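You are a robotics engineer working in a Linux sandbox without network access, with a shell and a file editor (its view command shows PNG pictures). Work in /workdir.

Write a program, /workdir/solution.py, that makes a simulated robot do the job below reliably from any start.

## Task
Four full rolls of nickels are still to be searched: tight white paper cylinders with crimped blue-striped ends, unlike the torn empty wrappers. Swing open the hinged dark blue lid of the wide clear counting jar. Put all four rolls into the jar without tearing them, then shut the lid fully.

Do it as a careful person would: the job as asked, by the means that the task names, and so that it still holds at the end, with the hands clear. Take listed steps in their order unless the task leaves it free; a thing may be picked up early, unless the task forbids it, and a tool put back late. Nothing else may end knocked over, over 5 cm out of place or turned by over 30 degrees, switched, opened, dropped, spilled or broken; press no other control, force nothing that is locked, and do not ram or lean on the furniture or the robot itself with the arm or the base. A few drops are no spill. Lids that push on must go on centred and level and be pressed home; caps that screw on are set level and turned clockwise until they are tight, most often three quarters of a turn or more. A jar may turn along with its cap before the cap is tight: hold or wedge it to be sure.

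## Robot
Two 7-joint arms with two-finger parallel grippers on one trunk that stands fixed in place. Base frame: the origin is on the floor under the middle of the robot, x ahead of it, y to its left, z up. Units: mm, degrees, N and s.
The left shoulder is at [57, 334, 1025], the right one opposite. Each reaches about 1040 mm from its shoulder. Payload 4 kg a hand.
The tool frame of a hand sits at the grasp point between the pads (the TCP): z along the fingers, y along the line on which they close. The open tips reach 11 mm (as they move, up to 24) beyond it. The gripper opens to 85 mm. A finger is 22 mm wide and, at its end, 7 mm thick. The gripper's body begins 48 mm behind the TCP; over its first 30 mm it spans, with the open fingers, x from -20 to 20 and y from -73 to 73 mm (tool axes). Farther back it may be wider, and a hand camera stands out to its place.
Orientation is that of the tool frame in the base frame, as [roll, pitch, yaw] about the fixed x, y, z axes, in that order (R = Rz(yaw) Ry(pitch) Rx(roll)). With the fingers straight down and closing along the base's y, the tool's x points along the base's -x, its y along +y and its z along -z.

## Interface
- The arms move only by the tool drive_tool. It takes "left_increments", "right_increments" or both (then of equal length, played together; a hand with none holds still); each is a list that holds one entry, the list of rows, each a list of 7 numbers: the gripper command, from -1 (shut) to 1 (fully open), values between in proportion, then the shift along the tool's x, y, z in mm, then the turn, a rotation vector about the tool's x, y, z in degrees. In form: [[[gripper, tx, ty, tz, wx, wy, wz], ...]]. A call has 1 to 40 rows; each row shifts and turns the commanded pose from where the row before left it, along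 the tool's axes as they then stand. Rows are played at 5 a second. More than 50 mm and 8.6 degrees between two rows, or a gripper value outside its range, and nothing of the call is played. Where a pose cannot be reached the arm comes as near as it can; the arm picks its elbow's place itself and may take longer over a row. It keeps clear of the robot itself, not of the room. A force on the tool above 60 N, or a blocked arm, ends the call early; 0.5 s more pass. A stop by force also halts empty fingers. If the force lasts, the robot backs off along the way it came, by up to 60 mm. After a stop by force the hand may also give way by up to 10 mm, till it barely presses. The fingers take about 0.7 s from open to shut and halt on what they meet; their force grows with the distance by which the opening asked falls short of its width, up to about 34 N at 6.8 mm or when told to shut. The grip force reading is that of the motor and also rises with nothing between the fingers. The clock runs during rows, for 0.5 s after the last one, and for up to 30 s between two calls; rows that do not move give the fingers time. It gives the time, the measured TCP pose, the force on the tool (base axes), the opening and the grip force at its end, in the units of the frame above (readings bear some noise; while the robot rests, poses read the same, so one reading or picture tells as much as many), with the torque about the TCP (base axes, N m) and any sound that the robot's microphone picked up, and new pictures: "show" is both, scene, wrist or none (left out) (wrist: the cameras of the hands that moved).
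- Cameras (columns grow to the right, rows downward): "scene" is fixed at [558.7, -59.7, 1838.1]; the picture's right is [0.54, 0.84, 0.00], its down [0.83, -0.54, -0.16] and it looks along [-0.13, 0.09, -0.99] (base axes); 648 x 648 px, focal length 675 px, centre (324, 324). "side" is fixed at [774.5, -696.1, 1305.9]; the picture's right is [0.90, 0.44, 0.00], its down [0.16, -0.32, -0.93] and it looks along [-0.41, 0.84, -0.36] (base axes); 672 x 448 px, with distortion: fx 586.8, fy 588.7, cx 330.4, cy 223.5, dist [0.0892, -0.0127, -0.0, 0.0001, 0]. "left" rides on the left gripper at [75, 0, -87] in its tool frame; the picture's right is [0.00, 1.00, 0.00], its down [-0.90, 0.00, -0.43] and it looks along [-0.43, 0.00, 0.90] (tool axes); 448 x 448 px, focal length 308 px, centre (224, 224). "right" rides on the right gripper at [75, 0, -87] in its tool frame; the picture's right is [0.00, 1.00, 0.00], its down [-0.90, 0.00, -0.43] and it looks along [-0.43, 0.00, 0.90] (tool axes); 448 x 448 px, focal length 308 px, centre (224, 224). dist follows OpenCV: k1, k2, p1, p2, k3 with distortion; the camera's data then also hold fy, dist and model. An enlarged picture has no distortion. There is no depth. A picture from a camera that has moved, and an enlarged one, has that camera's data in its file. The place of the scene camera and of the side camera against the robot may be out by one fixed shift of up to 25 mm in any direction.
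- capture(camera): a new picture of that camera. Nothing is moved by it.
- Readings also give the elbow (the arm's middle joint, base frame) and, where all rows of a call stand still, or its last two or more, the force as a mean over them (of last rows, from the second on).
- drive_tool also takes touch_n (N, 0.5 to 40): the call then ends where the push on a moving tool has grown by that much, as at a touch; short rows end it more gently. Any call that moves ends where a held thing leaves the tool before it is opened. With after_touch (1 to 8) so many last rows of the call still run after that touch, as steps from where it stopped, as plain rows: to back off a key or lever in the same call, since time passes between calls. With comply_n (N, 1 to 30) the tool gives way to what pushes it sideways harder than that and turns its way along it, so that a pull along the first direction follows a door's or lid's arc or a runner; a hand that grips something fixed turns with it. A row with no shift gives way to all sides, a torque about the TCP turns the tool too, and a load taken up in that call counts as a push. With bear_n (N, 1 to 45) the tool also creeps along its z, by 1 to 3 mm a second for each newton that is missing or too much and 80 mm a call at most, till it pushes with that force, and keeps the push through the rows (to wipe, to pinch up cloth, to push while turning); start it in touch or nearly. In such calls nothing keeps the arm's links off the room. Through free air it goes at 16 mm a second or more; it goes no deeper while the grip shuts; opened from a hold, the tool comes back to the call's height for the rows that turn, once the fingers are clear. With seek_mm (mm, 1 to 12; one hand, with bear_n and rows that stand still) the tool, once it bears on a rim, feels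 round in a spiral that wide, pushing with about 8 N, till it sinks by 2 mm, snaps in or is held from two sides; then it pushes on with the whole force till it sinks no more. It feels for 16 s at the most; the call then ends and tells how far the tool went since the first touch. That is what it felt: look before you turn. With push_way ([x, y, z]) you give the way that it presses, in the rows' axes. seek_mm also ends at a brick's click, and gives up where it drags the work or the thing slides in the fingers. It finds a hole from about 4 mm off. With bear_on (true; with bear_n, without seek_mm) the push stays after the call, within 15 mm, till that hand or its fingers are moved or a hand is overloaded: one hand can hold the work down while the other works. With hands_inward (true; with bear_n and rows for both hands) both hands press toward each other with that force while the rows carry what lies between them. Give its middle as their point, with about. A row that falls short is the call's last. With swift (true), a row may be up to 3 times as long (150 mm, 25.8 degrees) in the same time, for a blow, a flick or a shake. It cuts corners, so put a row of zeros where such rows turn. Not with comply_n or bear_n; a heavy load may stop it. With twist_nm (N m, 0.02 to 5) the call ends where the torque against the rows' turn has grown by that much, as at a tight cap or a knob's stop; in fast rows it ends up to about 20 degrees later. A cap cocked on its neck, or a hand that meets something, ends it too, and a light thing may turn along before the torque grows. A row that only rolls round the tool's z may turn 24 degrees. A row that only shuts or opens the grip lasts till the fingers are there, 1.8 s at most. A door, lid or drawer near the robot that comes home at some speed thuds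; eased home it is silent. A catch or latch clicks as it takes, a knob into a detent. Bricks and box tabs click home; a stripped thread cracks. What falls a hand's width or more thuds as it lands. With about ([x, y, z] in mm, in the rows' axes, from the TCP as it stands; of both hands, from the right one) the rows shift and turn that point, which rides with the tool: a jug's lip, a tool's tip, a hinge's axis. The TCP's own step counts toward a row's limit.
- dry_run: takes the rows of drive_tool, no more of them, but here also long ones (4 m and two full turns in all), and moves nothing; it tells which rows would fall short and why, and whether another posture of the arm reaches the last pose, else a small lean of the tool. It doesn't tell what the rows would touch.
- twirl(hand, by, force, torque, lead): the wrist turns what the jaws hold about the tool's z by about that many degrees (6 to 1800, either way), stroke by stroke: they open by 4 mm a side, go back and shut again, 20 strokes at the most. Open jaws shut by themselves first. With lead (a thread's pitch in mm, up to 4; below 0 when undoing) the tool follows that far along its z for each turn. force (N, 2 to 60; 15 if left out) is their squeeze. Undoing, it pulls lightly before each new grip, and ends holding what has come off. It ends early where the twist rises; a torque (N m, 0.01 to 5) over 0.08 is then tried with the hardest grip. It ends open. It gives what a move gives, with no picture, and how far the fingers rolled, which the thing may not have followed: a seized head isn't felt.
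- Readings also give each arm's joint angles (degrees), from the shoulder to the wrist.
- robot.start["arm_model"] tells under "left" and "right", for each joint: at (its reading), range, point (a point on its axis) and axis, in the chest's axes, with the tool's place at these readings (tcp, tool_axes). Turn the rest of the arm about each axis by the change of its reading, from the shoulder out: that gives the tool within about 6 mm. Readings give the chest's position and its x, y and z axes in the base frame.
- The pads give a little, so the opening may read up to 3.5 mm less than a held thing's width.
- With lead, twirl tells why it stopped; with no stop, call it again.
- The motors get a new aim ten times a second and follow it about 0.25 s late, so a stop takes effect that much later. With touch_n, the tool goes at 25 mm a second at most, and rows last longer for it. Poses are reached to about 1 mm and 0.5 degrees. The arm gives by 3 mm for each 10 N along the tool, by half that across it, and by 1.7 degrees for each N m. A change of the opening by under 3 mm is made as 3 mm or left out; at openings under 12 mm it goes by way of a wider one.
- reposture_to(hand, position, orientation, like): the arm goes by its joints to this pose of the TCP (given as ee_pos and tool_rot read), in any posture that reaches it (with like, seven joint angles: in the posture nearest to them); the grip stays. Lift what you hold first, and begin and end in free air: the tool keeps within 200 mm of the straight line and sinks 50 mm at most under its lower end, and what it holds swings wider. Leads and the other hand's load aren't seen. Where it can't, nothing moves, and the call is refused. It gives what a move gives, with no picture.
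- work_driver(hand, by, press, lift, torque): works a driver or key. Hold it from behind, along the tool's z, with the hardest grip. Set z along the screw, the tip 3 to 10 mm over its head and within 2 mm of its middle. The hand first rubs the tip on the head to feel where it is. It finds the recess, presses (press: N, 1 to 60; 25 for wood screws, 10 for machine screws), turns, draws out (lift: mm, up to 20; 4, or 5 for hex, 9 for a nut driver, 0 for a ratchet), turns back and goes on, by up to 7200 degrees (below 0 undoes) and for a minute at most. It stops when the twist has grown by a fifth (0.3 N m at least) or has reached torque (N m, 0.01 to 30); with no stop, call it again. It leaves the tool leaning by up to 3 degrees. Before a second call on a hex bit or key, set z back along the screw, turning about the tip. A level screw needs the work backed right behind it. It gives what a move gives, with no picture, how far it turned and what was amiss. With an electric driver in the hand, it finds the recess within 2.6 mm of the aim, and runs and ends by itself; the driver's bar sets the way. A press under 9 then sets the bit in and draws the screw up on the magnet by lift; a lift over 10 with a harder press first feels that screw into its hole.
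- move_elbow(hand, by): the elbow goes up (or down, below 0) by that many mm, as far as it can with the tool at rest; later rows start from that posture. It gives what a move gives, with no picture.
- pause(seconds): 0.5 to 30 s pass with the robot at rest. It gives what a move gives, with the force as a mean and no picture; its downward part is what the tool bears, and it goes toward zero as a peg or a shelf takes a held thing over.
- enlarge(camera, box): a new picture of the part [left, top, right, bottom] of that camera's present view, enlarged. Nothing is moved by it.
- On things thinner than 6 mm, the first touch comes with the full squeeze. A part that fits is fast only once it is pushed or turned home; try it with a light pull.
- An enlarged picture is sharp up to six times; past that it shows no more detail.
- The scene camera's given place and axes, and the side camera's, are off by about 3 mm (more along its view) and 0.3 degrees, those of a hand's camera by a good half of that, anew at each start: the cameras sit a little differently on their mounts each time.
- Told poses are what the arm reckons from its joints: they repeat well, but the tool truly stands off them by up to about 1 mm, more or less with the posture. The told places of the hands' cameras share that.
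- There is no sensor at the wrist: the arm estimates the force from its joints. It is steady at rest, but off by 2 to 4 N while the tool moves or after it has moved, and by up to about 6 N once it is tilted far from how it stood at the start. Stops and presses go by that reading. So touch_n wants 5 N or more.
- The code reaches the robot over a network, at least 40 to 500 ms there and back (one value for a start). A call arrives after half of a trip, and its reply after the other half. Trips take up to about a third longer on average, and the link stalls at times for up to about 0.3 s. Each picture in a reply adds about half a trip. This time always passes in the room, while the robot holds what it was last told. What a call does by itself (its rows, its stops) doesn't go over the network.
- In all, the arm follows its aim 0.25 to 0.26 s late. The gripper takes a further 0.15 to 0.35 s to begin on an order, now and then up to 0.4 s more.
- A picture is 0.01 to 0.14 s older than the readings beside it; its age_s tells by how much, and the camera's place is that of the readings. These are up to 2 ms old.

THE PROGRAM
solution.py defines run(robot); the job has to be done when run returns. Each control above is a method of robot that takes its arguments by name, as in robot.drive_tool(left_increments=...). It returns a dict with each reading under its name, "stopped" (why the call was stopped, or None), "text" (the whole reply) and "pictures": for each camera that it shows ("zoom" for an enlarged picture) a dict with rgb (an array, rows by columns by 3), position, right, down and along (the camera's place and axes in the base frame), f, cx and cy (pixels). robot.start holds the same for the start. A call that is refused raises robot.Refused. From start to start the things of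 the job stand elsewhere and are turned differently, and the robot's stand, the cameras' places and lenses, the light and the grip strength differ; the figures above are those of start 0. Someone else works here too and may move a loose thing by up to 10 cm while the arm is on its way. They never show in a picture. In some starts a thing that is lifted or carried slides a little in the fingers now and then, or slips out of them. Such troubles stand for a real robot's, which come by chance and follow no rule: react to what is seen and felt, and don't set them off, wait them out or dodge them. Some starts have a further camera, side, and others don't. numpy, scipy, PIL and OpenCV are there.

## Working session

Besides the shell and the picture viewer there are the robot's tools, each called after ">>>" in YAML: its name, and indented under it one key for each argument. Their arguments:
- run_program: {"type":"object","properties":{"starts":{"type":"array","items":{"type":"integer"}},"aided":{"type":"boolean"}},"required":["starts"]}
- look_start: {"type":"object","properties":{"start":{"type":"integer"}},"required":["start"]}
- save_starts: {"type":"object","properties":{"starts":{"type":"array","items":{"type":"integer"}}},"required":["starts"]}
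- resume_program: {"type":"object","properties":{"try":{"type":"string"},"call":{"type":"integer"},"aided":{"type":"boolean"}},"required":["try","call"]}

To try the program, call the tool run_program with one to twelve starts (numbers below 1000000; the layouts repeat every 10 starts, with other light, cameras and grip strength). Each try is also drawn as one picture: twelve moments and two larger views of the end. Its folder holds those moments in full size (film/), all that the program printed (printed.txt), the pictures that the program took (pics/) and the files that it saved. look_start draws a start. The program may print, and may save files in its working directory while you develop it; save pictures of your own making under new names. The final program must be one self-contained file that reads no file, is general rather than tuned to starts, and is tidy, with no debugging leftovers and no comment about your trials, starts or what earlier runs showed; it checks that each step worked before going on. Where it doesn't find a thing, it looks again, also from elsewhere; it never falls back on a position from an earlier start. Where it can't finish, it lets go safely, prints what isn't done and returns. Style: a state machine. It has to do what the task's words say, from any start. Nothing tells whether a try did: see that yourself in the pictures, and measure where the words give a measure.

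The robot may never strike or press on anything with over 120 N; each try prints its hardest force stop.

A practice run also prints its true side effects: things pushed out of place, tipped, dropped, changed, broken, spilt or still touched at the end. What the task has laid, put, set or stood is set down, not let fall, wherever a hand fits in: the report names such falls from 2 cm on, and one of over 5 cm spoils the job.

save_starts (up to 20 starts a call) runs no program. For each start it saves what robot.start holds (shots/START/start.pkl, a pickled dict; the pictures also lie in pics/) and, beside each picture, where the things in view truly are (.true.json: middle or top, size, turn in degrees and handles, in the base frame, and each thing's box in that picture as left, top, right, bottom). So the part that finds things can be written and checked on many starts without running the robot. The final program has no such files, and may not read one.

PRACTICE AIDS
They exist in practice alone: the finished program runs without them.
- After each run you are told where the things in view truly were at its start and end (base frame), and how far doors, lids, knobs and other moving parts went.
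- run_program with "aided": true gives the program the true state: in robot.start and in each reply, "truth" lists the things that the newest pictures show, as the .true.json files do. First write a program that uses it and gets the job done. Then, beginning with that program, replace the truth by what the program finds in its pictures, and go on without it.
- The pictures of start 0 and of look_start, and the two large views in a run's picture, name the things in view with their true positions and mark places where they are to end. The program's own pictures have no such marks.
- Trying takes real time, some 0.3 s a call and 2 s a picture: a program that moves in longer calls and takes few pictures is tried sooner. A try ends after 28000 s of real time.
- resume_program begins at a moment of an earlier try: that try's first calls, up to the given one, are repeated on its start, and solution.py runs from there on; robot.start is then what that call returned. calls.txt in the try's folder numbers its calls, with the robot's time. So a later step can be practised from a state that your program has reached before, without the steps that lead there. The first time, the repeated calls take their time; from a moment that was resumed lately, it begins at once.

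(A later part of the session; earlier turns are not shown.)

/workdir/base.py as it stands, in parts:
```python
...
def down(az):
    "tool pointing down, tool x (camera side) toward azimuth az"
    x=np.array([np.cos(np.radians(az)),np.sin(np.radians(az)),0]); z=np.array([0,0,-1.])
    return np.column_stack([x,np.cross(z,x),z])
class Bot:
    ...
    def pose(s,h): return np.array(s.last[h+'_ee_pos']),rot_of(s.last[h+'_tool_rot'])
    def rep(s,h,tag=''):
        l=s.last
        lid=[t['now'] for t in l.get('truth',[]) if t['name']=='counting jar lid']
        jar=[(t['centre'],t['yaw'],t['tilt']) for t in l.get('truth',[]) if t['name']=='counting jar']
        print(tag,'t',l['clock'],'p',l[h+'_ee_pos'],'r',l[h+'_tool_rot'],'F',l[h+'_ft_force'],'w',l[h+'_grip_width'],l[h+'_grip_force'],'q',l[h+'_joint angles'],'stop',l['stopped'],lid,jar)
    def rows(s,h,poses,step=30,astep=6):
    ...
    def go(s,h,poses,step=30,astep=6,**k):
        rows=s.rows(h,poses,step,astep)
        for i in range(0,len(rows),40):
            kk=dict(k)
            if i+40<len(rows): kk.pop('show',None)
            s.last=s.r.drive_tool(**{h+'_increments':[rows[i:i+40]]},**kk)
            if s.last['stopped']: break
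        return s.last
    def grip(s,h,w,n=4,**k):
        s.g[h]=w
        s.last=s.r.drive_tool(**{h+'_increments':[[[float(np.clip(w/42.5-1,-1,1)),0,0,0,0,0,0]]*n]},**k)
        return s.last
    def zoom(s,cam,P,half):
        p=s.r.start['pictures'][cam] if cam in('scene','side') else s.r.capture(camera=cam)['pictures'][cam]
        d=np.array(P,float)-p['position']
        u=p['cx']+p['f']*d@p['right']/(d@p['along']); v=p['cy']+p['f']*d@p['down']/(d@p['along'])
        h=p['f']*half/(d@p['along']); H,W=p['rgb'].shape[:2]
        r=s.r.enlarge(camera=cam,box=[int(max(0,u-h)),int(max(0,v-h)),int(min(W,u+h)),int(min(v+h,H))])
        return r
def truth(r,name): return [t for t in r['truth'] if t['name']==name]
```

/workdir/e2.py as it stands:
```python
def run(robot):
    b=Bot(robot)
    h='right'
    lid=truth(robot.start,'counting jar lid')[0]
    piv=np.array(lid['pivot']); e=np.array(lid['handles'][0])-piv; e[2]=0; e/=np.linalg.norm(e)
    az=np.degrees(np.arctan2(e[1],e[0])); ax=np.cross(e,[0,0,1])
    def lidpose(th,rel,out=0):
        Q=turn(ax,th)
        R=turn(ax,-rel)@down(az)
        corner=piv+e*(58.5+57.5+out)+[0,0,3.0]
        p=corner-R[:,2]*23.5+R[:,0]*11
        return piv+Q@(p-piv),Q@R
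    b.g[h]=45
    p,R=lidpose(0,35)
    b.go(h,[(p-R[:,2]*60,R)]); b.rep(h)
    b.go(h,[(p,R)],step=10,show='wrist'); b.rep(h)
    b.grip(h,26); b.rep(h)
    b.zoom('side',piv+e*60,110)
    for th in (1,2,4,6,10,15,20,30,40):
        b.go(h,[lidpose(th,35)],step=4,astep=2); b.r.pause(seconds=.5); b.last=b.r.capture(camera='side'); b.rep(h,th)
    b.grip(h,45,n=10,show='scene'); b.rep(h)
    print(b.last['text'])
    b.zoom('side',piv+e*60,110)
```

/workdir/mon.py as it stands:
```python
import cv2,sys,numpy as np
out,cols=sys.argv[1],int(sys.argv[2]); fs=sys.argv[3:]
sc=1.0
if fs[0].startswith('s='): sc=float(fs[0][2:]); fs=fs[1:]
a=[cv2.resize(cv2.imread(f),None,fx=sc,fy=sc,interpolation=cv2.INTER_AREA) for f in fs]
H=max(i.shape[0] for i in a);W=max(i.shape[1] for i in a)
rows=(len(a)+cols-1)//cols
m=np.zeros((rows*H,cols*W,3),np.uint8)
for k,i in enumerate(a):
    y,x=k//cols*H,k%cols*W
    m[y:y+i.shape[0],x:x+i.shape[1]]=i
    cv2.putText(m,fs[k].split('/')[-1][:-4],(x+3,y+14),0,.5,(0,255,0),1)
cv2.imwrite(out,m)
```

>>> run_program:
  starts: [0]
  aided: true

```text
start 0: the program crashed; ended at 9 s after 7 calls; force stops 0; side effects: counting jar lid is still touched; picture: runs/004_start0/film.png
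truly, at the start (base frame, mm): counting jar lid middle [447.0, -128.0, 897.0], turned to -0.0 degrees (shut 0.0, open 110.0); nickel roll middle [710.0, 81.0, 774.0], turned -90.0 degrees; counting jar middle [448.0, -128.0, 825.0], turned -95.0 degrees; nickel roll middle [715.0, 191.0, 774.0], turned -90.0 degrees; nickel roll middle [580.0, 80.0, 800.0], turned -90.0 degrees; nickel roll middle [580.0, 200.0, 800.0], turned -90.0 degrees; crimped wrapper end middle [580.0, 200.0, 833.0], turned -90.0 degrees; jar reset button middle [478.0, -131.0, 904.0], slid to -0.0 (shut 0.0, open 2.0); crimped wrapper end middle [580.0, 80.0, 833.0], turned -90.0 degrees; crimped wrapper end middle [682.0, 191.0, 774.0], turned -90.0 degrees
truly, at the end (base frame, mm): counting jar lid middle [447.0, -128.0, 898.0], turned to 1.1 degrees (shut 0.0, open 110.0); nickel roll middle [710.0, 81.0, 774.0], turned -90.0 degrees; counting jar middle [448.0, -128.0, 825.0], turned -95.0 degrees; nickel roll middle [715.0, 191.0, 774.0], turned -90.0 degrees; nickel roll middle [580.0, 80.0, 800.0], turned -90.0 degrees; nickel roll middle [580.0, 200.0, 800.0], turned -90.0 degrees; jar reset button middle [479.0, -131.0, 904.0], slid to -0.0 (shut 0.0, open 2.0); crimped wrapper end middle [580.0, 80.0, 833.0], turned -90.0 degrees; crimped wrapper end middle [580.0, 200.0, 833.0], turned -90.0 degrees; crimped wrapper end middle [677.0, 81.0, 774.0], turned -90.0 degrees; nickel middle [730.0, -190.0, 765.0], turned -90.0 degrees; nickel middle [730.0, -217.0, 765.0], turned -40.0 degrees; nickel middle [730.0, -244.0, 765.0], turned 10.0 degrees; coin tray middle [745.0, -220.0, 773.0], turned -90.0 degrees; nickel middle [758.0, -190.0, 765.0], turned 60.0 degrees; crimped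 wrapper end middle [682.0, 191.0, 774.0], turned -90.0 degrees
truly, parts that move: counting jar lid turns from 0 (shut) to 110 (open) degrees: -0 at the start, -0 to 1.1 on the way, 1.1 at the end; jar reset button slides from 0 (shut) to 2 (open) mm: -0 at the start, -0 to -0 on the way, -0 at the end
 t 2.8 p [333.3, -119.0, 957.9] r [-179.8, 35.1, 175.4] F [-1.6, -0.8, 0.8] w 45.2 0.0 q [43.7, 5.9, -24.7, 132.4, 54.9, 45.6, 66.2] stop None [-0.0] [([448.0, -128.0, 825.0], -95.0, 0)]
 t 4.8 p [367.6, -121.6, 908.7] r [-179.8, 35.0, 175.5] F [-1.4, 0.8, 1.5] w 45.2 0.1 q [44.7, 14.8, -17.5, 135.4, 71.6, 38.3, 52.7] stop None [-0.0] [([448.0, -128.0, 825.0], -95.0, 0)]
 t 6.8 p [368.0, -121.5, 909.0] r [179.8, 34.6, 175.2] F [-1.4, 0.7, 1.6] w 28.1 20.0 q [44.1, 14.6, -17.5, 135.3, 71.0, 37.7, 53.6] stop None [0.0] [([448.0, -128.0, 825.0], -95.0, 0)]
Traceback (most recent call last):
  File "solution.py", line 71, in run
    b.go(h,[lidpose(th,35)],step=4,astep=2); b.r.pause(seconds=.5); b.last=b.r.capture(camera='side'); b.rep(h,th)
                                                                                                       ~~~~~^^^^^^
  File "solution.py", line 19, in rep
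    print(tag,'t',l['clock'],'p',l[h+'_ee_pos'],'r',l[h+'_tool_rot'],'F',l[h+'_ft_force'],'w',l[h+'_grip_width'],l[h+'_grip_force'],'q',l[h+'_joint angles'],'stop',l['stopped'],lid,jar)
                  ~^^^^^^^^^
KeyError: 'clock'
```

```bash
cd /workdir; sed -i "s/b.go(h,\[lidpose(th,35)\],step=4,astep=2); b.r.pause(seconds=.5); b.last=b.r.capture(camera='side'); b.rep(h,th)/b.go(h,[lidpose(th,35)],step=4,astep=2,show='wrist'); b.rep(h,th)/" e2.py; cat base.py e2.py > solution.py
```

```text
(no output)
```

>>> run_program:
  starts: [0]
  aided: true

```text
start 0: the program ran to its end; ended at 24 s after 15 calls; force stops 0; side effects: none; picture: runs/005_start0/film.png
truly, at the start (base frame, mm): counting jar lid middle [447.0, -128.0, 897.0], turned to -0.0 degrees (shut 0.0, open 110.0); nickel roll middle [710.0, 81.0, 774.0], turned -90.0 degrees; counting jar middle [448.0, -128.0, 825.0], turned -95.0 degrees; nickel roll middle [715.0, 191.0, 774.0], turned -90.0 degrees; nickel roll middle [580.0, 80.0, 800.0], turned -90.0 degrees; nickel roll middle [580.0, 200.0, 800.0], turned -90.0 degrees; crimped wrapper end middle [580.0, 200.0, 833.0], turned -90.0 degrees; jar reset button middle [478.0, -131.0, 904.0], slid to -0.0 (shut 0.0, open 2.0); crimped wrapper end middle [580.0, 80.0, 833.0], turned -90.0 degrees; crimped wrapper end middle [682.0, 191.0, 774.0], turned -90.0 degrees
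truly, at the end (base frame, mm): counting jar lid middle [445.0, -128.0, 897.0], turned to -0.0 degrees (shut 0.0, open 110.0); nickel roll middle [710.0, 81.0, 774.0], turned -90.0 degrees; counting jar middle [446.0, -128.0, 825.0], turned -94.0 degrees; nickel roll middle [715.0, 191.0, 774.0], turned -90.0 degrees; nickel roll middle [580.0, 80.0, 800.0], turned -90.0 degrees; nickel roll middle [580.0, 200.0, 800.0], turned -90.0 degrees; jar reset button middle [476.0, -130.0, 904.0], slid to -0.0 (shut 0.0, open 2.0); crimped wrapper end middle [580.0, 80.0, 833.0], turned -90.0 degrees; crimped wrapper end middle [580.0, 200.0, 833.0], turned -90.0 degrees; nickel middle [730.0, -190.0, 765.0], turned -90.0 degrees; crimped wrapper end middle [677.0, 81.0, 774.0], turned -90.0 degrees; nickel middle [730.0, -217.0, 765.0], turned -40.0 degrees; nickel middle [730.0, -244.0, 765.0], turned 10.0 degrees; coin tray middle [745.0, -220.0, 773.0], turned -90.0 degrees; nickel middle [758.0, -190.0, 765.0], turned 60.0 degrees; crimped wrapper end middle [682.0, 191.0, 774.0], turned -90.0 degrees
truly, parts that move: counting jar lid turns from 0 (shut) to 110 (open) degrees: -0 at the start, -0 to 40.9 on the way, -0 at the end; jar reset button slides from 0 (shut) to 2 (open) mm: -0 at the start, -0 to -0 on the way, -0 at the end
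 33.2, 175.4] F [0.0, -0.1, 0.7] w 28.1 19.2 q [42.4, 13.4, -17.8, 133.9, 66.3, 37.0, 59.9] stop None [2.2] [([446.0, -127.0, 825.0], -94.0, 0)]
4 t 10.6 p [369.6, -122.3, 918.5] r [-179.9, 30.8, 175.5] F [-0.9, -0.3, -0.6] w 28.1 19.5 q [39.2, 12.2, -18.6, 131.9, 59.7, 36.1, 68.9] stop None [4.1] [([447.0, -128.0, 825.0], -94.0, 0)]
6 t 11.7 p [370.4, -121.8, 923.3] r [-179.9, 29.0, 175.5] F [-0.4, -0.5, -1.2] w 28.1 19.0 q [36.9, 11.5, -19.4, 130.2, 54.2, 36.2, 75.9] stop None [6.1] [([447.0, -127.0, 825.0], -94.0, 0)]
10 t 13.0 p [372.3, -121.8, 932.7] r [179.9, 25.1, 175.4] F [-1.4, -0.3, -0.1] w 28.1 18.9 q [31.5, 10.3, -21.1, 126.6, 43.0, 37.1, 90.2] stop None [10.2] [([446.0, -127.0, 825.0], -94.0, 0)]
15 t 14.5 p [376.5, -123.5, 944.2] r [179.8, 20.0, 175.5] F [-1.0, 1.2, 0.2] w 28.1 19.3 q [24.8, 9.9, -23.1, 121.6, 30.6, 40.4, 106.3] stop None [15.2] [([447.0, -128.0, 825.0], -94.0, 0)]
20 t 16.1 p [382.5, -123.0, 955.5] r [-179.8, 15.0, 175.3] F [-1.7, -0.7, -0.3] w 28.1 18.8 q [20.5, 11.1, -24.2, 115.9, 22.3, 46.2, 116.9] stop None [20.4] [([447.0, -128.0, 825.0], -95.0, 0)]
30 t 18.0 p [394.2, -123.9, 976.1] r [180.0, 5.0, 175.4] F [-1.5, 0.3, -0.3] w 28.1 18.9 q [13.6, 14.9, -25.4, 104.8, 11.5, 58.5, 131.6] stop None [30.5] [([446.0, -128.0, 825.0], -94.0, 0)]
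40 t 20.1 p [410.5, -125.4, 994.7] r [180.0, -5.2, 175.4] F [-1.8, 0.7, -0.2] w 28.1 18.7 q [9.7, 21.4, -25.7, 92.4, 6.1, 72.4, 139.3] stop None [40.9] [([446.0, -128.0, 825.0], -94.0, 0)]
 t 23.2 p [410.4, -125.3, 994.5] r [180.0, -5.2, 175.4] F [-1.9, 0.7, 0.0] w 45.2 0.1 q [9.7, 21.4, -25.7, 92.5, 6.2, 72.3, 139.3] stop None [-0.0] [([446.0, -128.0, 825.0], -94.0, 0)]
clock: 23.2
left_ee_pos: [402.0, 222.6, 1125.9]
left_tool_rot: [179.9, 0.0, 179.9]
left_ft_force: [-0.5, -1.4, -1.0]
left_mean force: [-0.47, -1.33, -0.79]
left_moment: [0.1, -0.11, -0.03]
left_grip_width: 85.2
left_grip_force: 0.1
left_joint angles: [-39.7, 25.3, -87.6, 83.8, 25.4, 94.6, 134.6]
left_elbow: [187.0, 450.2, 1408.0]
right_ee_pos: [410.4, -125.3, 994.5]
right_tool_rot: [180.0, -5.2, 175.4]
right_ft_force: [-1.9, 0.7, 0.0]
right_mean force: [-1.96, 0.68, 0.07]
right_moment: [-0.06, -0.24, 0.11]
right_grip_width: 45.2
right_grip_force: 0.1
right_joint angles: [9.7, 21.4, -25.7, 92.5, 6.2, 72.3, 139.3]
right_elbow: [209.9, -310.9, 1418.0]
right joints allow a turn about the tool's z of: [360.0, -90.0]
chest position: [0.0, 0.0, 1024.9]
chest axes: [[1.0, 0.0, 0.0], [0.0, 1.0, 0.0], [0.0, 0.0, 1.0]]
heard: thud
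```

```bash
cd /workdir; head -8 runs/005_start0/printed.txt | cut -c1-250; ls runs/005_start0/pics | grep png; python3 mon.py v/z.png 3 runs/005_start0/pics/*zoom.png $(ls runs/005_start0/pics/*_right.png | sed -n '2p;11p')
```

```text
 t 2.8 p [332.8, -119.1, 958.2] r [-179.9, 34.8, 175.7] F [-1.8, -0.5, 1.1] w 45.2 0.0 q [43.4, 5.6, -24.6, 132.4, 54.5, 45.1, 67.2] stop None [-0.0] [([448.0, -128.0, 825.0], -95.0, 0)]
 t 4.8 p [368.5, -122.6, 908.5] r [-180.0, 35.1, 175.1] F [-1.6, 0.7, 1.7] w 45.2 0.1 q [44.8, 14.8, -17.1, 135.5, 71.9, 38.1, 52.2] stop None [-0.0] [([448.0, -128.0, 825.0], -95.0, 0)]
 t 7.1 p [368.8, -121.7, 908.7] r [179.9, 35.1, 175.1] F [-1.7, 1.1, 1.7] w 28.1 19.8 q [44.8, 14.9, -17.2, 135.4, 71.9, 38.2, 52.3] stop None [-0.0] [([448.0, -128.0, 825.0], -95.0, 0)]
1 t 8.2 p [368.7, -122.6, 911.2] r [-180.0, 34.0, 175.6] F [-1.5, -0.5, 0.0] w 28.1 18.7 q [43.3, 13.9, -17.4, 134.8, 69.2, 37.1, 56.6] stop None [1.0] [([447.0, -128.0, 825.0], -94.0, 0)]
2 t 9.5 p [368.1, -121.6, 913.9] r [180.0, 33.2, 175.4] F [0.0, -0.1, 0.7] w 28.1 19.2 q [42.4, 13.4, -17.8, 133.9, 66.3, 37.0, 59.9] stop None [2.2] [([446.0, -127.0, 825.0], -94.0, 0)]
4 t 10.6 p [369.6, -122.3, 918.5] r [-179.9, 30.8, 175.5] F [-0.9, -0.3, -0.6] w 28.1 19.5 q [39.2, 12.2, -18.6, 131.9, 59.7, 36.1, 68.9] stop None [4.1] [([447.0, -128.0, 825.0], -94.0, 0)]
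6 t 11.7 p [370.4, -121.8, 923.3] r [-179.9, 29.0, 175.5] F [-0.4, -0.5, -1.2] w 28.1 19.0 q [36.9, 11.5, -19.4, 130.2, 54.2, 36.2, 75.9] stop None [6.1] [([447.0, -127.0, 825.0], -94.0, 0)]
10 t 13.0 p [372.3, -121.8, 932.7] r [179.9, 25.1, 175.4] F [-1.4, -0.3, -0.1] w 28.1 18.9 q [31.5, 10.3, -21.1, 126.6, 43.0, 37.1, 90.2] stop None [10.2] [([446.0, -127.0, 825.0], -94.0, 0)]
000_left.png
000_right.png
000_scene.png
000_side.png
002_right.png
005_zoom.png
006_right.png
007_right.png
008_right.png
009_right.png
010_right.png
012_right.png
013_right.png
014_right.png
015_right.png
017_scene.png
018_zoom.png
```

View /workdir/v/z.png

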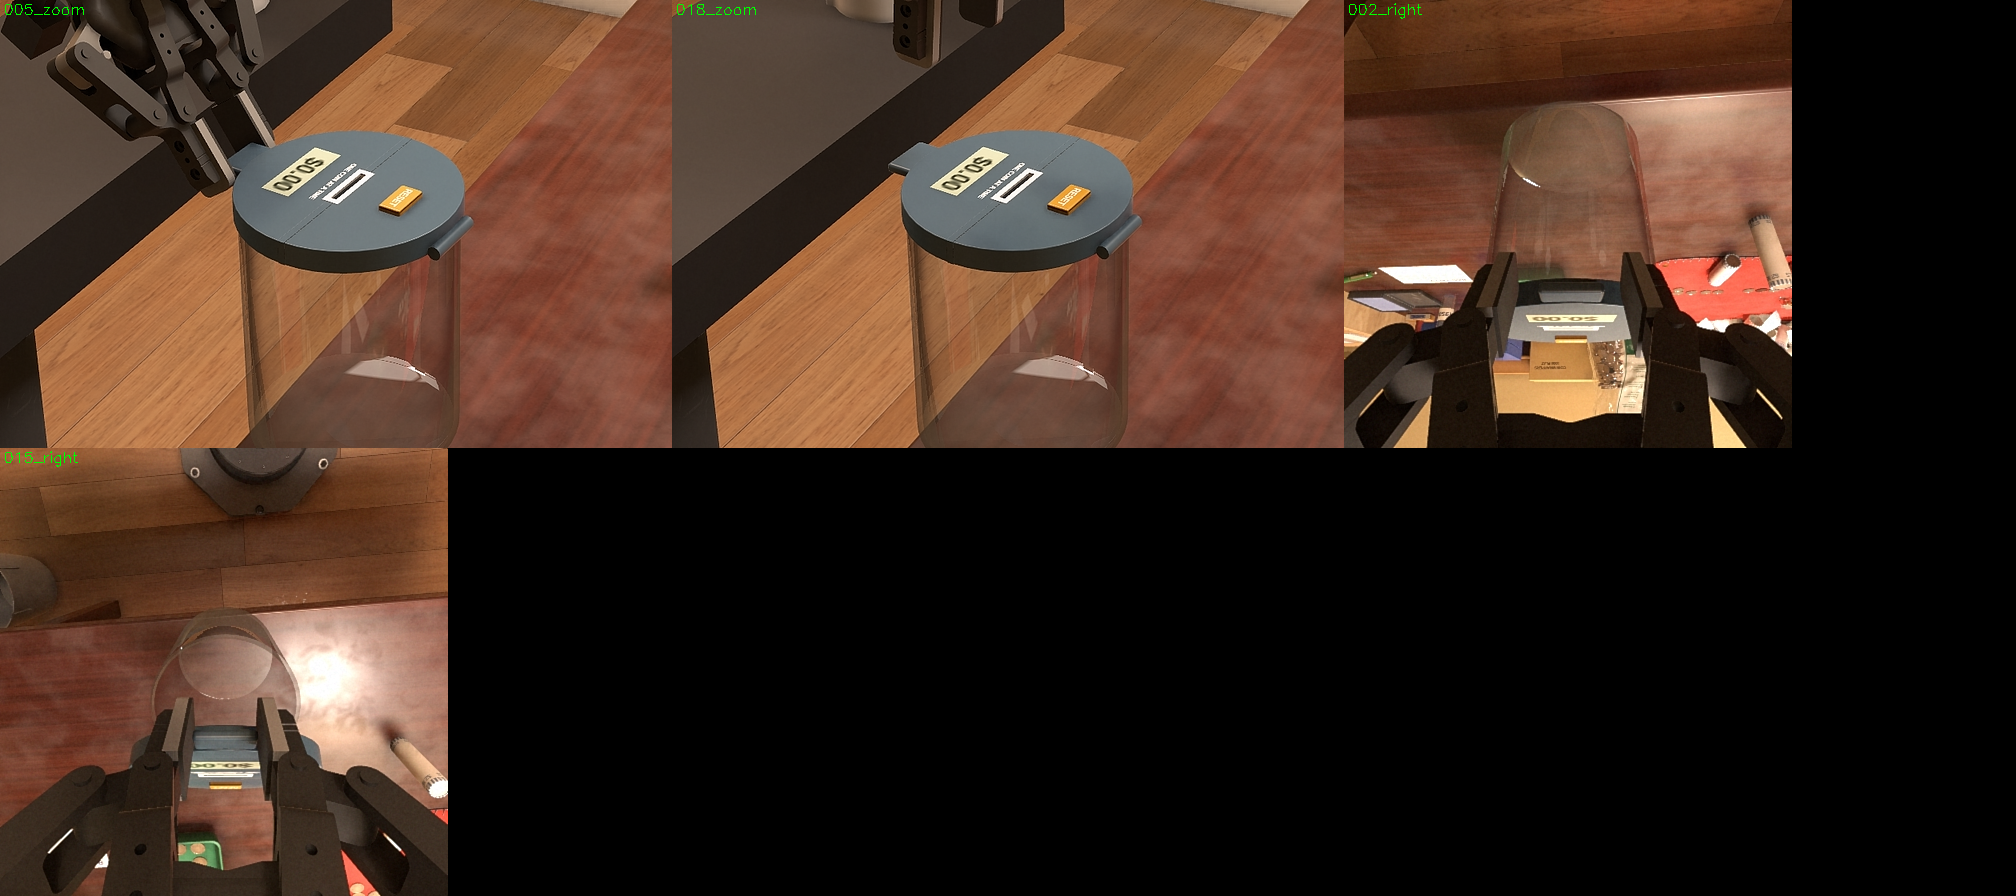

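```bash
cd /workdir; cat >> base.py <<'E'
def tip_len(w): return 11+np.sqrt(57.15**2-(w/2-4.9)**2)-43.0-0.7*(85-w)/85
def drive(b,h,steps,**k):
    "steps: (p,R,w), one row each"
    p,R=b.pose(h); rows=[]
    for q,Q,w in steps:
        rows.append([float(np.clip(w/42.5-1,-1,1))]+(R.T@(q-p)).tolist()+Rot.from_matrix(R.T@Q).as_rotvec(degrees=True).tolist()); p,R=q,Q; b.g[h]=w
    b.last=b.r.drive_tool(**{h+'_increments':[rows]},**k); return b.last
def cage(piv,e,th,psi,d,w,sign=1,clear=0):
    ez=np.array([0,0,1.]); t=np.radians(th); ps=np.radians(psi)
    S=np.cos(t)*e+np.sin(t)*ez; T=-np.sin(t)*e+np.cos(t)*ez
    A=np.cos(ps)*e+np.sin(ps)*ez; N=-np.sin(ps)*e+np.cos(ps)*ez
    tab=piv+128.5*S+3.5*T; rim=piv+115.5*S-3*T
    n=min(tab@N,rim@N)-clear
    tip=tab+(n-tab@N)*N-d*A
    p=tip+N*w/2+A*tip_len(w)
    y=sign*N; z=-A
    return p,np.column_stack([np.cross(y,z),y,z]),w
E
cat > e3.py <<'E'
def run(robot):
    b=Bot(robot)
    h='right'
    lid=truth(robot.start,'counting jar lid')[0]
    piv=np.array(lid['pivot']); e=np.array(lid['handles'][0])-piv; e[2]=0; e/=np.linalg.norm(e)
    al=20
    def at(th,clear=0):
        psi=np.interp(th,[0,50,110],[90-al,90-al,100])
        d=np.interp(th,[0,35,60,110],[14,14,25,25])
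        w=np.interp(th,[0,10,40,65,110],[65,65,34,22,22])
        return cage(piv,e,th,psi,d,w,sign,clear)
    sign=1
    if at(0)[1][1,0]<0: sign=-1
    b.g[h]=65
    p,R,w=at(0,4)
    az=np.degrees(np.arctan2(R[1,0],R[0,0]))
    b.go(h,[(p+[0,0,100],R)]); b.rep(h)
    b.go(h,[(p-R[:,2]*30,R),(p,R)],step=10,show='wrist'); b.rep(h)
    drive(b,h,[at(0,2),at(0,0),at(0,-1)],show='wrist'); b.rep(h)
    b.zoom('side',piv+e*60+[0,0,40],120)
    for a,c in ((0,6),(6,20),(20,40),(40,60),(60,80),(80,96),(96,110)):
        drive(b,h,[at(t,-1 if t<30 else 0) for t in np.linspace(a,c,7)[1:]],show='wrist'); b.rep(h,c); print(b.last.get('heard'))
        b.zoom('side',piv+e*30+[0,0,80],140)
    p,R,w=at(110); drive(b,h,[(p,R,45)]*3+[(p-R[:,2]*k,R,45) for k in(15,30,45,60)],show='wrist'); b.rep(h)
E
cat base.py e3.py > solution.py
```

```text
(no output)
```

>>> run_program:
  starts: [0]
  aided: true

```text
start 0: the program ran to its end; ended at 26 s after 19 calls; force stops 0; side effects: none; picture: runs/006_start0/film.png
truly, at the start (base frame, mm): counting jar lid middle [447.0, -128.0, 897.0], turned to -0.0 degrees (shut 0.0, open 110.0); nickel roll middle [710.0, 81.0, 774.0], turned -90.0 degrees; counting jar middle [448.0, -128.0, 825.0], turned -95.0 degrees; nickel roll middle [715.0, 191.0, 774.0], turned -90.0 degrees; nickel roll middle [580.0, 80.0, 800.0], turned -90.0 degrees; nickel roll middle [580.0, 200.0, 800.0], turned -90.0 degrees; crimped wrapper end middle [580.0, 200.0, 833.0], turned -90.0 degrees; jar reset button middle [478.0, -131.0, 904.0], slid to -0.0 (shut 0.0, open 2.0); crimped wrapper end middle [580.0, 80.0, 833.0], turned -90.0 degrees; crimped wrapper end middle [682.0, 191.0, 774.0], turned -90.0 degrees
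truly, at the end (base frame, mm): counting jar lid middle [535.0, -134.0, 947.0], turned to 110.0 degrees (shut 0.0, open 110.0); nickel roll middle [710.0, 81.0, 774.0], turned -90.0 degrees; counting jar middle [453.0, -128.0, 825.0], turned -94.0 degrees; nickel roll middle [715.0, 191.0, 774.0], turned -90.0 degrees; nickel roll middle [580.0, 80.0, 800.0], turned -90.0 degrees; nickel roll middle [580.0, 200.0, 800.0], turned -90.0 degrees; jar reset button middle [531.0, -134.0, 915.0], slid to -0.0 (shut 0.0, open 2.0); crimped wrapper end middle [580.0, 80.0, 833.0], turned -90.0 degrees; crimped wrapper end middle [580.0, 200.0, 833.0], turned -90.0 degrees; nickel middle [730.0, -190.0, 765.0], turned -90.0 degrees; nickel middle [730.0, -217.0, 765.0], turned -40.0 degrees; coin tray middle [745.0, -220.0, 773.0], turned -90.0 degrees; nickel middle [730.0, -244.0, 765.0], turned 10.0 degrees; nickel middle [758.0, -190.0, 765.0], turned 60.0 degrees; crimped wrapper end middle [677.0, 81.0, 774.0], turned -90.0 degrees; penny middle [840.0, -67.0, 761.0], turned 123.0 degrees
truly, parts that move: counting jar lid turns from 0 (shut) to 110 (open) degrees: -0 at the start, -0 to 110 on the way, 110 at the end; jar reset button slides from 0 (shut) to 2 (open) mm: -0 at the start, -0 to -0 on the way, -0 at the end; left coin feeler slides from 0 (shut) to 5 (open) mm: -0 at the start, -0 to -0 on the way, -0 at the end
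 t 4.0 p [403.1, -124.1, 1009.7] r [160.2, -0.1, 85.4] F [-1.5, -1.0, 0.6] w 65.3 0.0 q [35.2, 5.7, -7.0, 111.3, 19.4, 50.7, 32.5] stop None [-0.0] [([448.0, -128.0, 825.0], -95.0, 0)]
 t 6.9 p [403.7, -124.8, 909.6] r [159.8, 0.2, 85.4] F [0.0, -1.1, 1.9] w 65.3 0.1 q [37.9, 14.9, -4.8, 122.5, 30.8, 32.4, 18.3] stop None [-0.0] [([448.0, -128.0, 825.0], -95.0, 0)]
 t 8.2 p [407.6, -126.0, 912.3] r [160.3, -0.1, 85.4] F [-1.0, -0.5, 0.0] w 65.6 0.2 q [36.5, 14.9, -5.3, 121.7, 29.3, 32.9, 20.7] stop None [-0.0] [([448.0, -128.0, 825.0], -95.0, 0)]
6 t 10.3 p [409.5, -125.3, 925.4] r [159.8, 0.1, 85.4] F [-0.8, -1.2, -0.4] w 65.6 0.0 q [36.3, 13.7, -5.8, 120.4, 28.4, 35.2, 21.9] stop None [4.4] [([451.0, -128.0, 825.0], -95.0, 0)]
None
20 t 13.0 p [411.3, -125.1, 955.9] r [160.3, -0.1, 85.5] F [-1.6, 0.5, -0.7] w 54.1 0.6 q [34.1, 10.8, -7.4, 116.8, 23.8, 40.8, 27.7] stop None [15.7] [([453.0, -128.0, 826.0], -95.0, 1)]
None
40 t 15.1 p [423.7, -125.9, 991.3] r [159.6, -0.1, 85.5] F [-2.2, -0.1, 0.3] w 34.3 0.1 q [32.6, 8.7, -7.7, 111.9, 21.2, 46.6, 32.5] stop None [37.2] [([453.0, -128.0, 825.0], -95.0, 0)]
None
60 t 17.2 p [453.1, -128.8, 1006.8] r [164.9, 0.1, 85.6] F [-2.2, -0.1, 1.9] w 24.5 0.2 q [27.3, 12.6, -7.5, 102.0, 13.7, 54.4, 44.3] stop None [56.4] [([453.0, -128.0, 825.0], -94.0, 0)]
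None
80 t 19.4 p [493.5, -132.4, 1020.3] r [175.3, -0.1, 85.3] F [-1.4, 0.5, 1.3] w 21.6 0.1 q [22.1, 21.4, -5.5, 85.0, 4.7, 69.7, 56.7] stop None [77.5] [([453.0, -128.0, 825.0], -94.0, 0)]
None
96 t 21.5 p [526.9, -135.2, 1019.6] r [-177.1, -0.2, 85.3] F [-2.7, -0.2, 0.6] w 21.6 0.1 q [18.4, 30.3, -5.7, 70.8, 1.4, 81.4, 61.8] stop None [98.1] [([453.0, -128.0, 825.0], -94.0, 0)]
None
110 t 23.6 p [555.1, -137.1, 1011.3] r [-169.9, 0.1, 85.4] F [-3.6, 0.2, 0.5] w 21.6 0.0 q [16.2, 39.9, -5.9, 56.1, -0.5, 93.3, 64.3] stop None [110.0] [([453.0, -128.0, 825.0], -94.0, 0)]
None
 t 25.9 p [565.4, -136.8, 1070.3] r [-169.9, 0.1, 85.4] F [-2.5, 0.3, 0.1] w 45.6 0.0 q [16.5, 41.7, -5.8, 42.1, -0.4, 105.6, 64.1] stop None [110.0] [([453.0, -128.0, 825.0], -94.0, 0)]
```

```bash
cd /workdir; python3 mon.py v/z.png 3 runs/006_start0/pics/*zoom.png $(ls runs/006_start0/pics/*_right.png | sed -n '$p')
```

```text
(no output)
```

View /workdir/v/z.png

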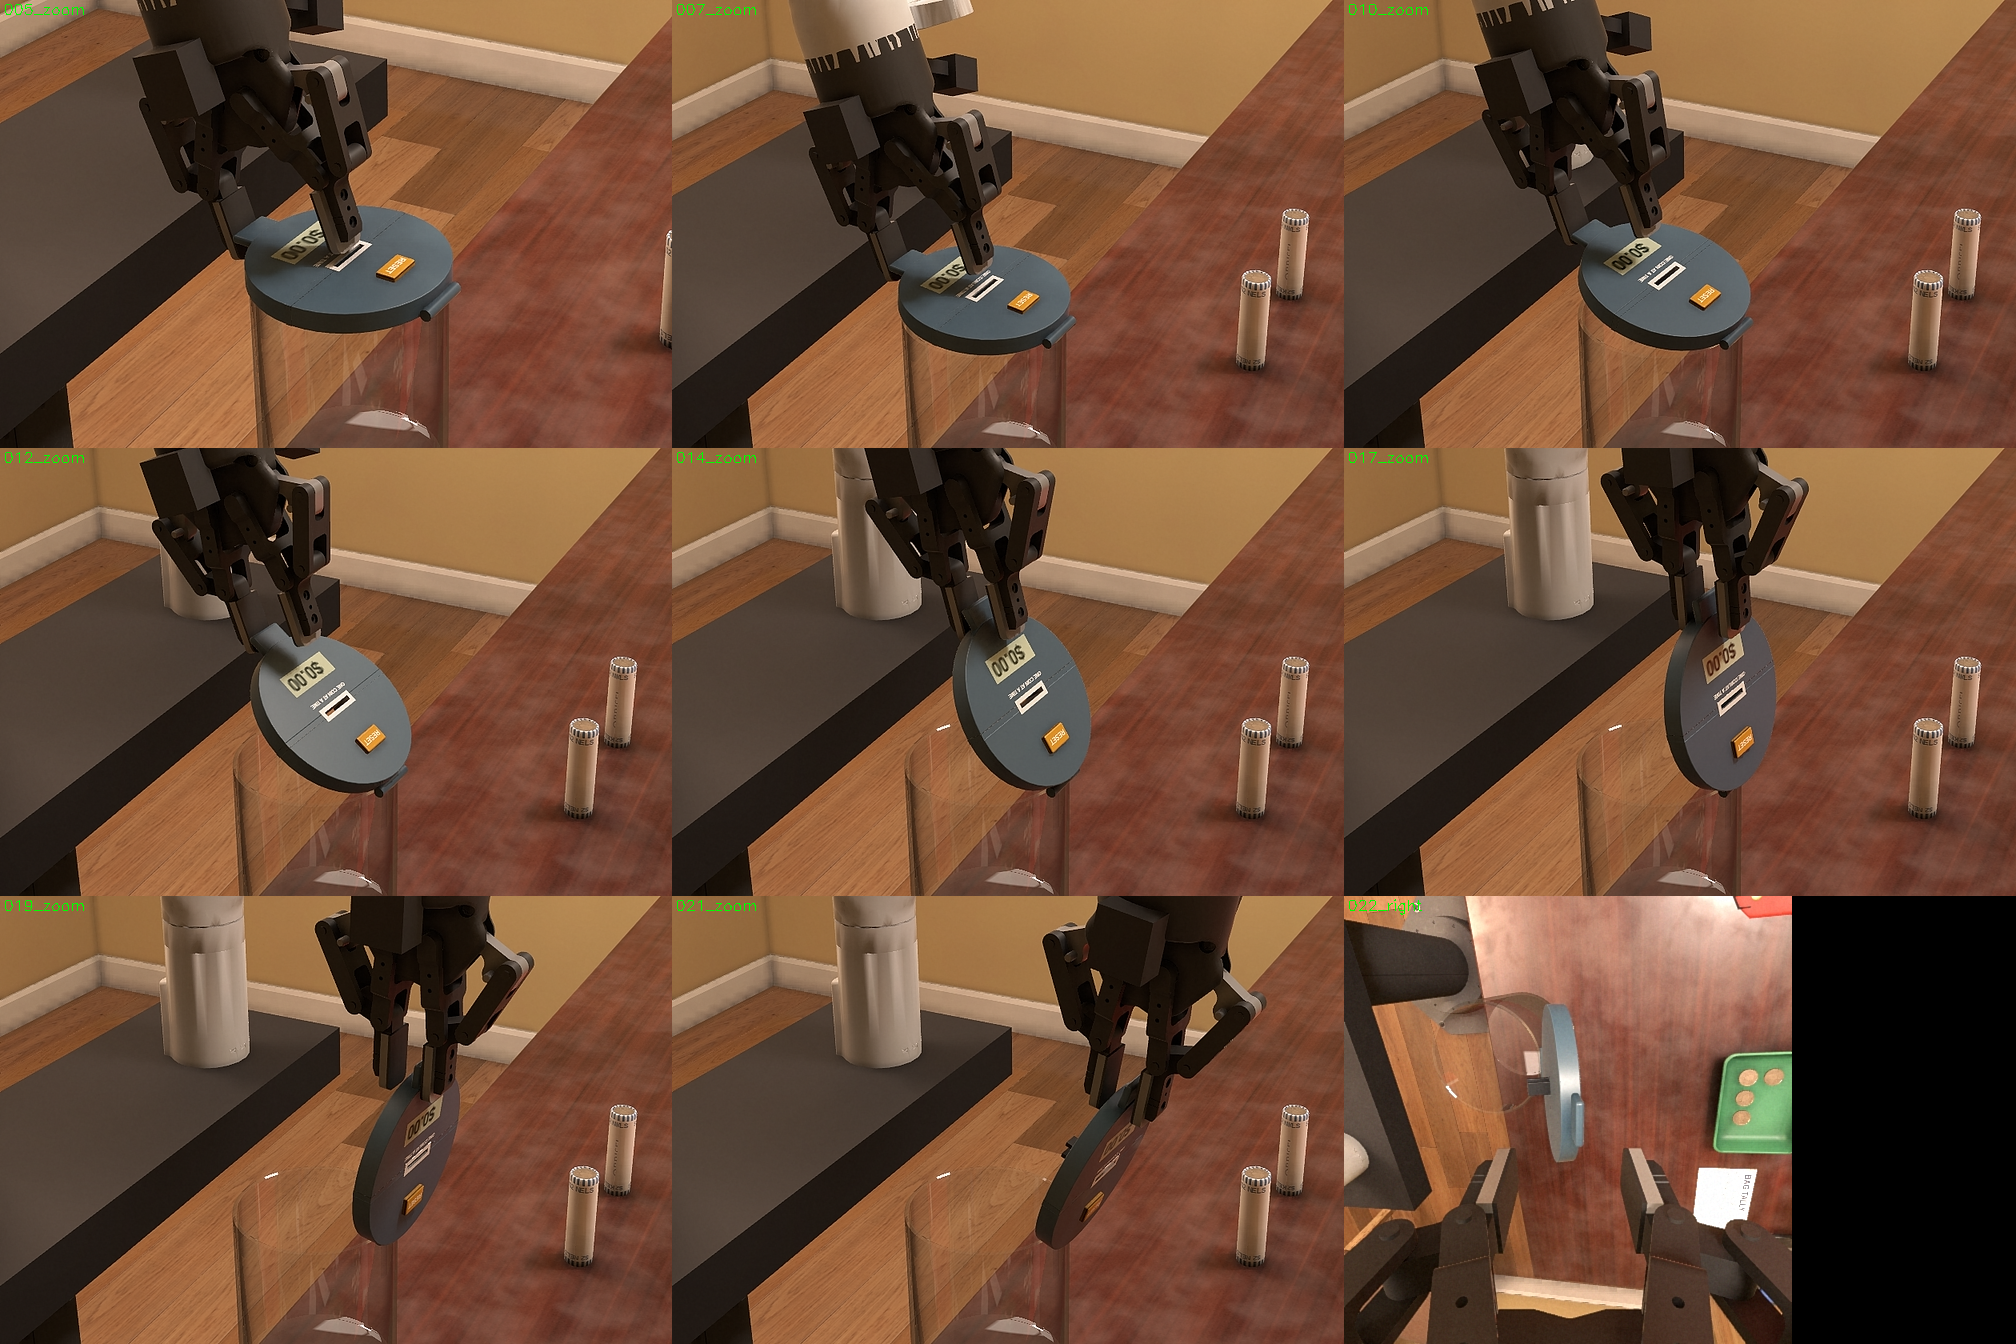

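```bash
cd /workdir; cat > e4.py <<'E'
def rolls(b): return [(t['centre'],t['tilt']) for t in truth(b.last,'nickel roll')]
def run(robot):
    b=Bot(robot)
    h='right'
    b.g['left']=85
    b.go('left',[((350,420,1150),down(180))])
    J=np.array([453,-128.])
    R=down(176)
    p,_=b.pose(h)
    b.go(h,[((540,-60,1060),down(130)),((580,80,920),R)]); b.rep(h)
    g=14
    z=839.3-g+tip_len(23)
    b.go(h,[((580,80,z),R)],step=12); b.rep(h)
    b.grip(h,19,n=6); b.rep(h); b.zoom('side',(580,80,830),70)
    b.go(h,[((580,80,z+20),R)],step=6,show='wrist'); b.rep(h); print(rolls(b))
    b.go(h,[((570,70,z+150),R),((440,-20,z+150),R),((*J,z+150),R)],step=20,show='wrist'); b.rep(h); print(rolls(b))
    for dz in (30,20,15,12,9,6,3,0):
        b.go(h,[((*J,z+dz),R)],step=10,touch_n=5,show='wrist'); b.rep(h,dz); print(rolls(b))
        if b.last['stopped']: print(b.last['text']); break
    b.zoom('side',(*J,860),110)
    b.grip(h,28,n=6,show='wrist'); b.rep(h); print(rolls(b)); print(b.last['text'][-200:])
    b.zoom('side',(*J,860),110)
    b.go(h,[((*J,z+150),R)],step=15,show='wrist'); b.rep(h); print(rolls(b))
E
cat base.py e4.py > solution.py
```

```text
(no output)
```

>>> resume_program:
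  try: "006_start0"
  call: 19
  aided: true

```text
start 0: the program crashed; ended at 36 s after 4 calls; force stops 0; side effects: roll/cap is still touched; picture: runs/007_start0/film.png
truly, at the start (base frame, mm): counting jar lid middle [447.0, -128.0, 897.0], turned to -0.0 degrees (shut 0.0, open 110.0); nickel roll middle [710.0, 81.0, 774.0], turned -90.0 degrees; counting jar middle [448.0, -128.0, 825.0], turned -95.0 degrees; nickel roll middle [715.0, 191.0, 774.0], turned -90.0 degrees; nickel roll middle [580.0, 80.0, 800.0], turned -90.0 degrees; nickel roll middle [580.0, 200.0, 800.0], turned -90.0 degrees; crimped wrapper end middle [580.0, 200.0, 833.0], turned -90.0 degrees; jar reset button middle [478.0, -131.0, 904.0], slid to -0.0 (shut 0.0, open 2.0); crimped wrapper end middle [580.0, 80.0, 833.0], turned -90.0 degrees; crimped wrapper end middle [682.0, 191.0, 774.0], turned -90.0 degrees
truly, at the end (base frame, mm): counting jar lid middle [535.0, -134.0, 947.0], turned to 110.0 degrees (shut 0.0, open 110.0); nickel roll middle [710.0, 81.0, 774.0], turned -90.0 degrees; counting jar middle [453.0, -128.0, 825.0], turned -94.0 degrees; nickel roll middle [715.0, 191.0, 774.0], turned -90.0 degrees; nickel roll middle [580.0, 79.0, 800.0], turned -90.0 degrees; nickel roll middle [580.0, 200.0, 800.0], turned -90.0 degrees; crimped wrapper end middle [580.0, 79.0, 833.0], turned -90.0 degrees; crimped wrapper end middle [677.0, 81.0, 774.0], turned -90.0 degrees; crimped wrapper end middle [580.0, 200.0, 833.0], turned -90.0 degrees; crimped wrapper end middle [682.0, 191.0, 774.0], turned -90.0 degrees; jar reset button middle [531.0, -134.0, 915.0], slid to -0.0 (shut 0.0, open 2.0); nickel middle [833.0, 44.0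, 763.0], turned -80.0 degrees; nickel middle [853.0, 73.0, 763.0], turned -60.0 degrees; nickel middle [853.0, 99.0, 763.0], turned -110.0 degrees; nickel middle [854.0, 47.0, 763.0], turned -90.0 degrees; nickel middle [853.0, 122.0, 763.0], turned -90.0 degrees
truly, parts that move: counting jar lid turns from 0 (shut) to 110 (open) degrees: -0 at the start, -0 to 110 on the way, 110 at the end; jar reset button slides from 0 (shut) to 2 (open) mm: -0 at the start, -0 to -0 on the way, -0 at the end
 t 31.9 p [581.2, 80.6, 920.5] r [-179.7, 0.2, 176.3] F [-1.7, -0.6, 1.0] w 45.6 0.0 q [32.0, 58.1, -22.2, 38.0, 19.1, 86.2, 130.8] stop None [110.0] [([453.0, -128.0, 825.0], -94.0, 0)]
 t 33.7 p [580.1, 79.6, 848.8] r [179.9, 0.3, 175.6] F [-2.1, 0.2, 3.2] w 45.6 0.0 q [30.8, 60.3, -21.8, 47.0, 19.7, 75.2, 128.4] stop None [110.0] [([453.0, -128.0, 825.0], -94.0, 0)]
 t 36.2 p [579.8, 78.7, 849.2] r [179.8, 0.0, 175.7] F [-1.6, 0.3, 2.4] w 23.1 18.8 q [30.6, 60.3, -22.0, 47.0, 19.5, 75.3, 128.7] stop None [110.0] [([453.0, -128.0, 825.0], -94.0, 0)]
Traceback (most recent call last):
  File "solution.py", line 82, in run
    b.grip(h,19,n=6); b.rep(h); b.zoom('side',(580,80,830),70)
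                                ~~~~~~^^^^^^^^^^^^^^^^^^^^^^^^
  File "solution.py", line 45, in zoom
    p=s.r.start['pictures'][cam] if cam in('scene','side') else s.r.capture(camera=cam)['pictures'][cam]
      ~~~~~~~~~~~~~~~~~~~~~^^^^^
KeyError: 'side'
```

```bash
cd /workdir; sed -i "s/p=s.r.start\['pictures'\]\[cam\] if cam in('scene','side') else/p=s.r.start['pictures'][cam] if cam in('scene','side') and cam in s.r.start['pictures'] else/" base.py; cat base.py e4.py > solution.py
```

```text
(no output)
```

>>> resume_program:
  try: "006_start0"
  call: 19
  aided: true

```text
start 0: the program ran to its end; ended at 66 s after 22 calls; force stops 0; side effects: counting jar was pushed out of place; counting jar is still touched; picture: runs/008_start0/film.png
truly, at the start (base frame, mm): counting jar lid middle [447.0, -128.0, 897.0], turned to -0.0 degrees (shut 0.0, open 110.0); nickel roll middle [710.0, 81.0, 774.0], turned -90.0 degrees; counting jar middle [448.0, -128.0, 825.0], turned -95.0 degrees; nickel roll middle [715.0, 191.0, 774.0], turned -90.0 degrees; nickel roll middle [580.0, 80.0, 800.0], turned -90.0 degrees; nickel roll middle [580.0, 200.0, 800.0], turned -90.0 degrees; crimped wrapper end middle [580.0, 200.0, 833.0], turned -90.0 degrees; jar reset button middle [478.0, -131.0, 904.0], slid to -0.0 (shut 0.0, open 2.0); crimped wrapper end middle [580.0, 80.0, 833.0], turned -90.0 degrees; crimped wrapper end middle [682.0, 191.0, 774.0], turned -90.0 degrees
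truly, at the end (base frame, mm): counting jar lid middle [533.0, -136.0, 1090.0], turned to 110.0 degrees (shut 0.0, open 110.0); nickel roll middle [710.0, 81.0, 774.0], turned -90.0 degrees; counting jar middle [452.0, -128.0, 968.0], turned -95.0 degrees; nickel roll middle [715.0, 191.0, 774.0], turned -90.0 degrees; nickel roll middle [452.0, -129.0, 946.0], turned -90.0 degrees; nickel roll middle [580.0, 200.0, 800.0], turned -90.0 degrees; crimped wrapper end middle [452.0, -129.0, 980.0], turned -90.0 degrees; jar reset button middle [529.0, -135.0, 1059.0], slid to -0.0 (shut 0.0, open 2.0); nickel middle [730.0, -190.0, 765.0], turned -90.0 degrees; nickel middle [730.0, -217.0, 765.0], turned -40.0 degrees; crimped wrapper end middle [677.0, 81.0, 774.0], turned -90.0 degrees; nickel middle [730.0, -244.0, 765.0], turned 10.0 degrees; coin tray middle [745.0, -220.0, 773.0], turned -90.0 degrees; crimped wrapper end middle [580.0, 200.0, 833.0], turned -90.0 degrees; nickel middle [758.0, -190.0, 765.0], turned 60.0 degrees; index card middle [725.0, -390.0, 760.0], turned -90.0 degrees
truly, parts that move: counting jar lid turns from 0 (shut) to 110 (open) degrees: -0 at the start, -0 to 110 on the way, 110 at the end; jar reset button slides from 0 (shut) to 2 (open) mm: -0 at the start, -0 to -0 on the way, -0 at the end; right coin feeler slides from 0 (shut) to 5 (open) mm: -0 at the start, -0 to -0 on the way, -0 at the end; left coin feeler slides from 0 (shut) to 5 (open) mm: -0 at the start, -0 to -0 on the way, -0 at the end
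, 0)]
3 t 54.2 p [452.7, -127.3, 853.1] r [-179.7, 0.0, 176.1] F [-0.5, -0.4, 0.8] w 22.8 19.0 q [12.6, 33.6, -21.7, 102.7, 16.6, 47.0, 133.7] stop None [110.0] [([453.0, -127.0, 825.0], -95.0, 0)]
[([710.0, 81.0, 774.0], 90), ([715.0, 191.0, 774.0], 90), ([453.0, -127.0, 804.0], 0), ([580.0, 200.0, 800.0], 0)]
0 t 55.4 p [452.5, -127.5, 853.2] r [-179.6, -0.2, 176.1] F [-0.5, -0.3, -1.0] w 22.8 18.5 q [12.5, 33.7, -21.8, 102.6, 16.6, 47.3, 133.7] stop stopped in row 1 (right hand): the force on the tool changed by as much as was asked; the commanded pose now lies on the row's line, as far along as the tool got [110.0] [([453.0, -127.0, 825.0], -95.0, 0)]
[([710.0, 81.0, 774.0], 90), ([715.0, 191.0, 774.0], 90), ([453.0, -128.0, 804.0], 1), ([580.0, 200.0, 800.0], 0)]
clock: 55.4
left_ee_pos: [350.3, 420.4, 1149.9]
left_tool_rot: [179.9, -0.1, 179.9]
left_ft_force: [0.7, 0.8, 1.3]
left_moment: [-0.12, -0.01, -0.07]
left_grip_width: 85.2
left_grip_force: 0.1
left_joint angles: [-81.7, 33.3, -112.0, 87.4, 31.7, 104.2, 154.6]
left_elbow: [79.0, 556.0, 1379.8]
right_ee_pos: [452.5, -127.5, 853.2]
right_tool_rot: [-179.6, -0.2, 176.1]
right_ft_force: [-0.5, -0.3, -1.0]
right_moment: [0.04, -0.08, 0.03]
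right_grip_width: 22.8
right_grip_force: 18.5
right_joint angles: [12.5, 33.7, -21.8, 102.6, 16.6, 47.3, 133.7]
right_elbow: [287.1, -285.0, 1376.0]
right joints allow a turn about the tool's z of: [360.0, -80.0]
chest position: [0.0, 0.0, 1024.9]
chest axes: [[1.0, 0.0, 0.0], [0.0, 1.0, 0.0], [0.0, 0.0, 1.0]]
stopped in row 1 (right hand): the force on the tool changed by as much as was asked; the commanded pose now lies on the row's line, as far along as the tool got
 t 62.5 p [452.8, -127.4, 853.2] r [-179.7, -0.1, 176.1] F [-0.8, -0.6, 1.4] w 23.1 0.1 q [12.5, 33.7, -21.8, 102.6, 16.6, 47.2, 133.7] stop None [110.0] [([453.0, -127.0, 825.0], -95.0, 0)]
[([710.0, 81.0, 774.0], 90), ([715.0, 191.0, 774.0], 90), ([453.0, -127.0, 804.0], 0), ([580.0, 200.0, 800.0], 0)]

right_elbow: [286.9, -285.9, 1376.1]
right joints allow a turn about the tool's z of: [360.0, -80.0]
chest position: [0.0, 0.0, 1024.9]
chest axes: [[1.0, 0.0, 0.0], [0.0, 1.0, 0.0], [0.0, 0.0, 1.0]]
 t 65.7 p [452.5, -128.5, 997.9] r [179.8, 0.1, 176.1] F [-1.4, 0.0, -3.9] w 25.7 0.0 q [8.3, 22.8, -26.7, 89.8, 10.6, 69.8, 139.2] stop None [110.0] [([452.0, -128.0, 968.0], -95.0, 0)]
[([710.0, 81.0, 774.0], 90), ([715.0, 191.0, 774.0], 90), ([452.0, -129.0, 947.0], 0), ([580.0, 200.0, 800.0], 0)]
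```

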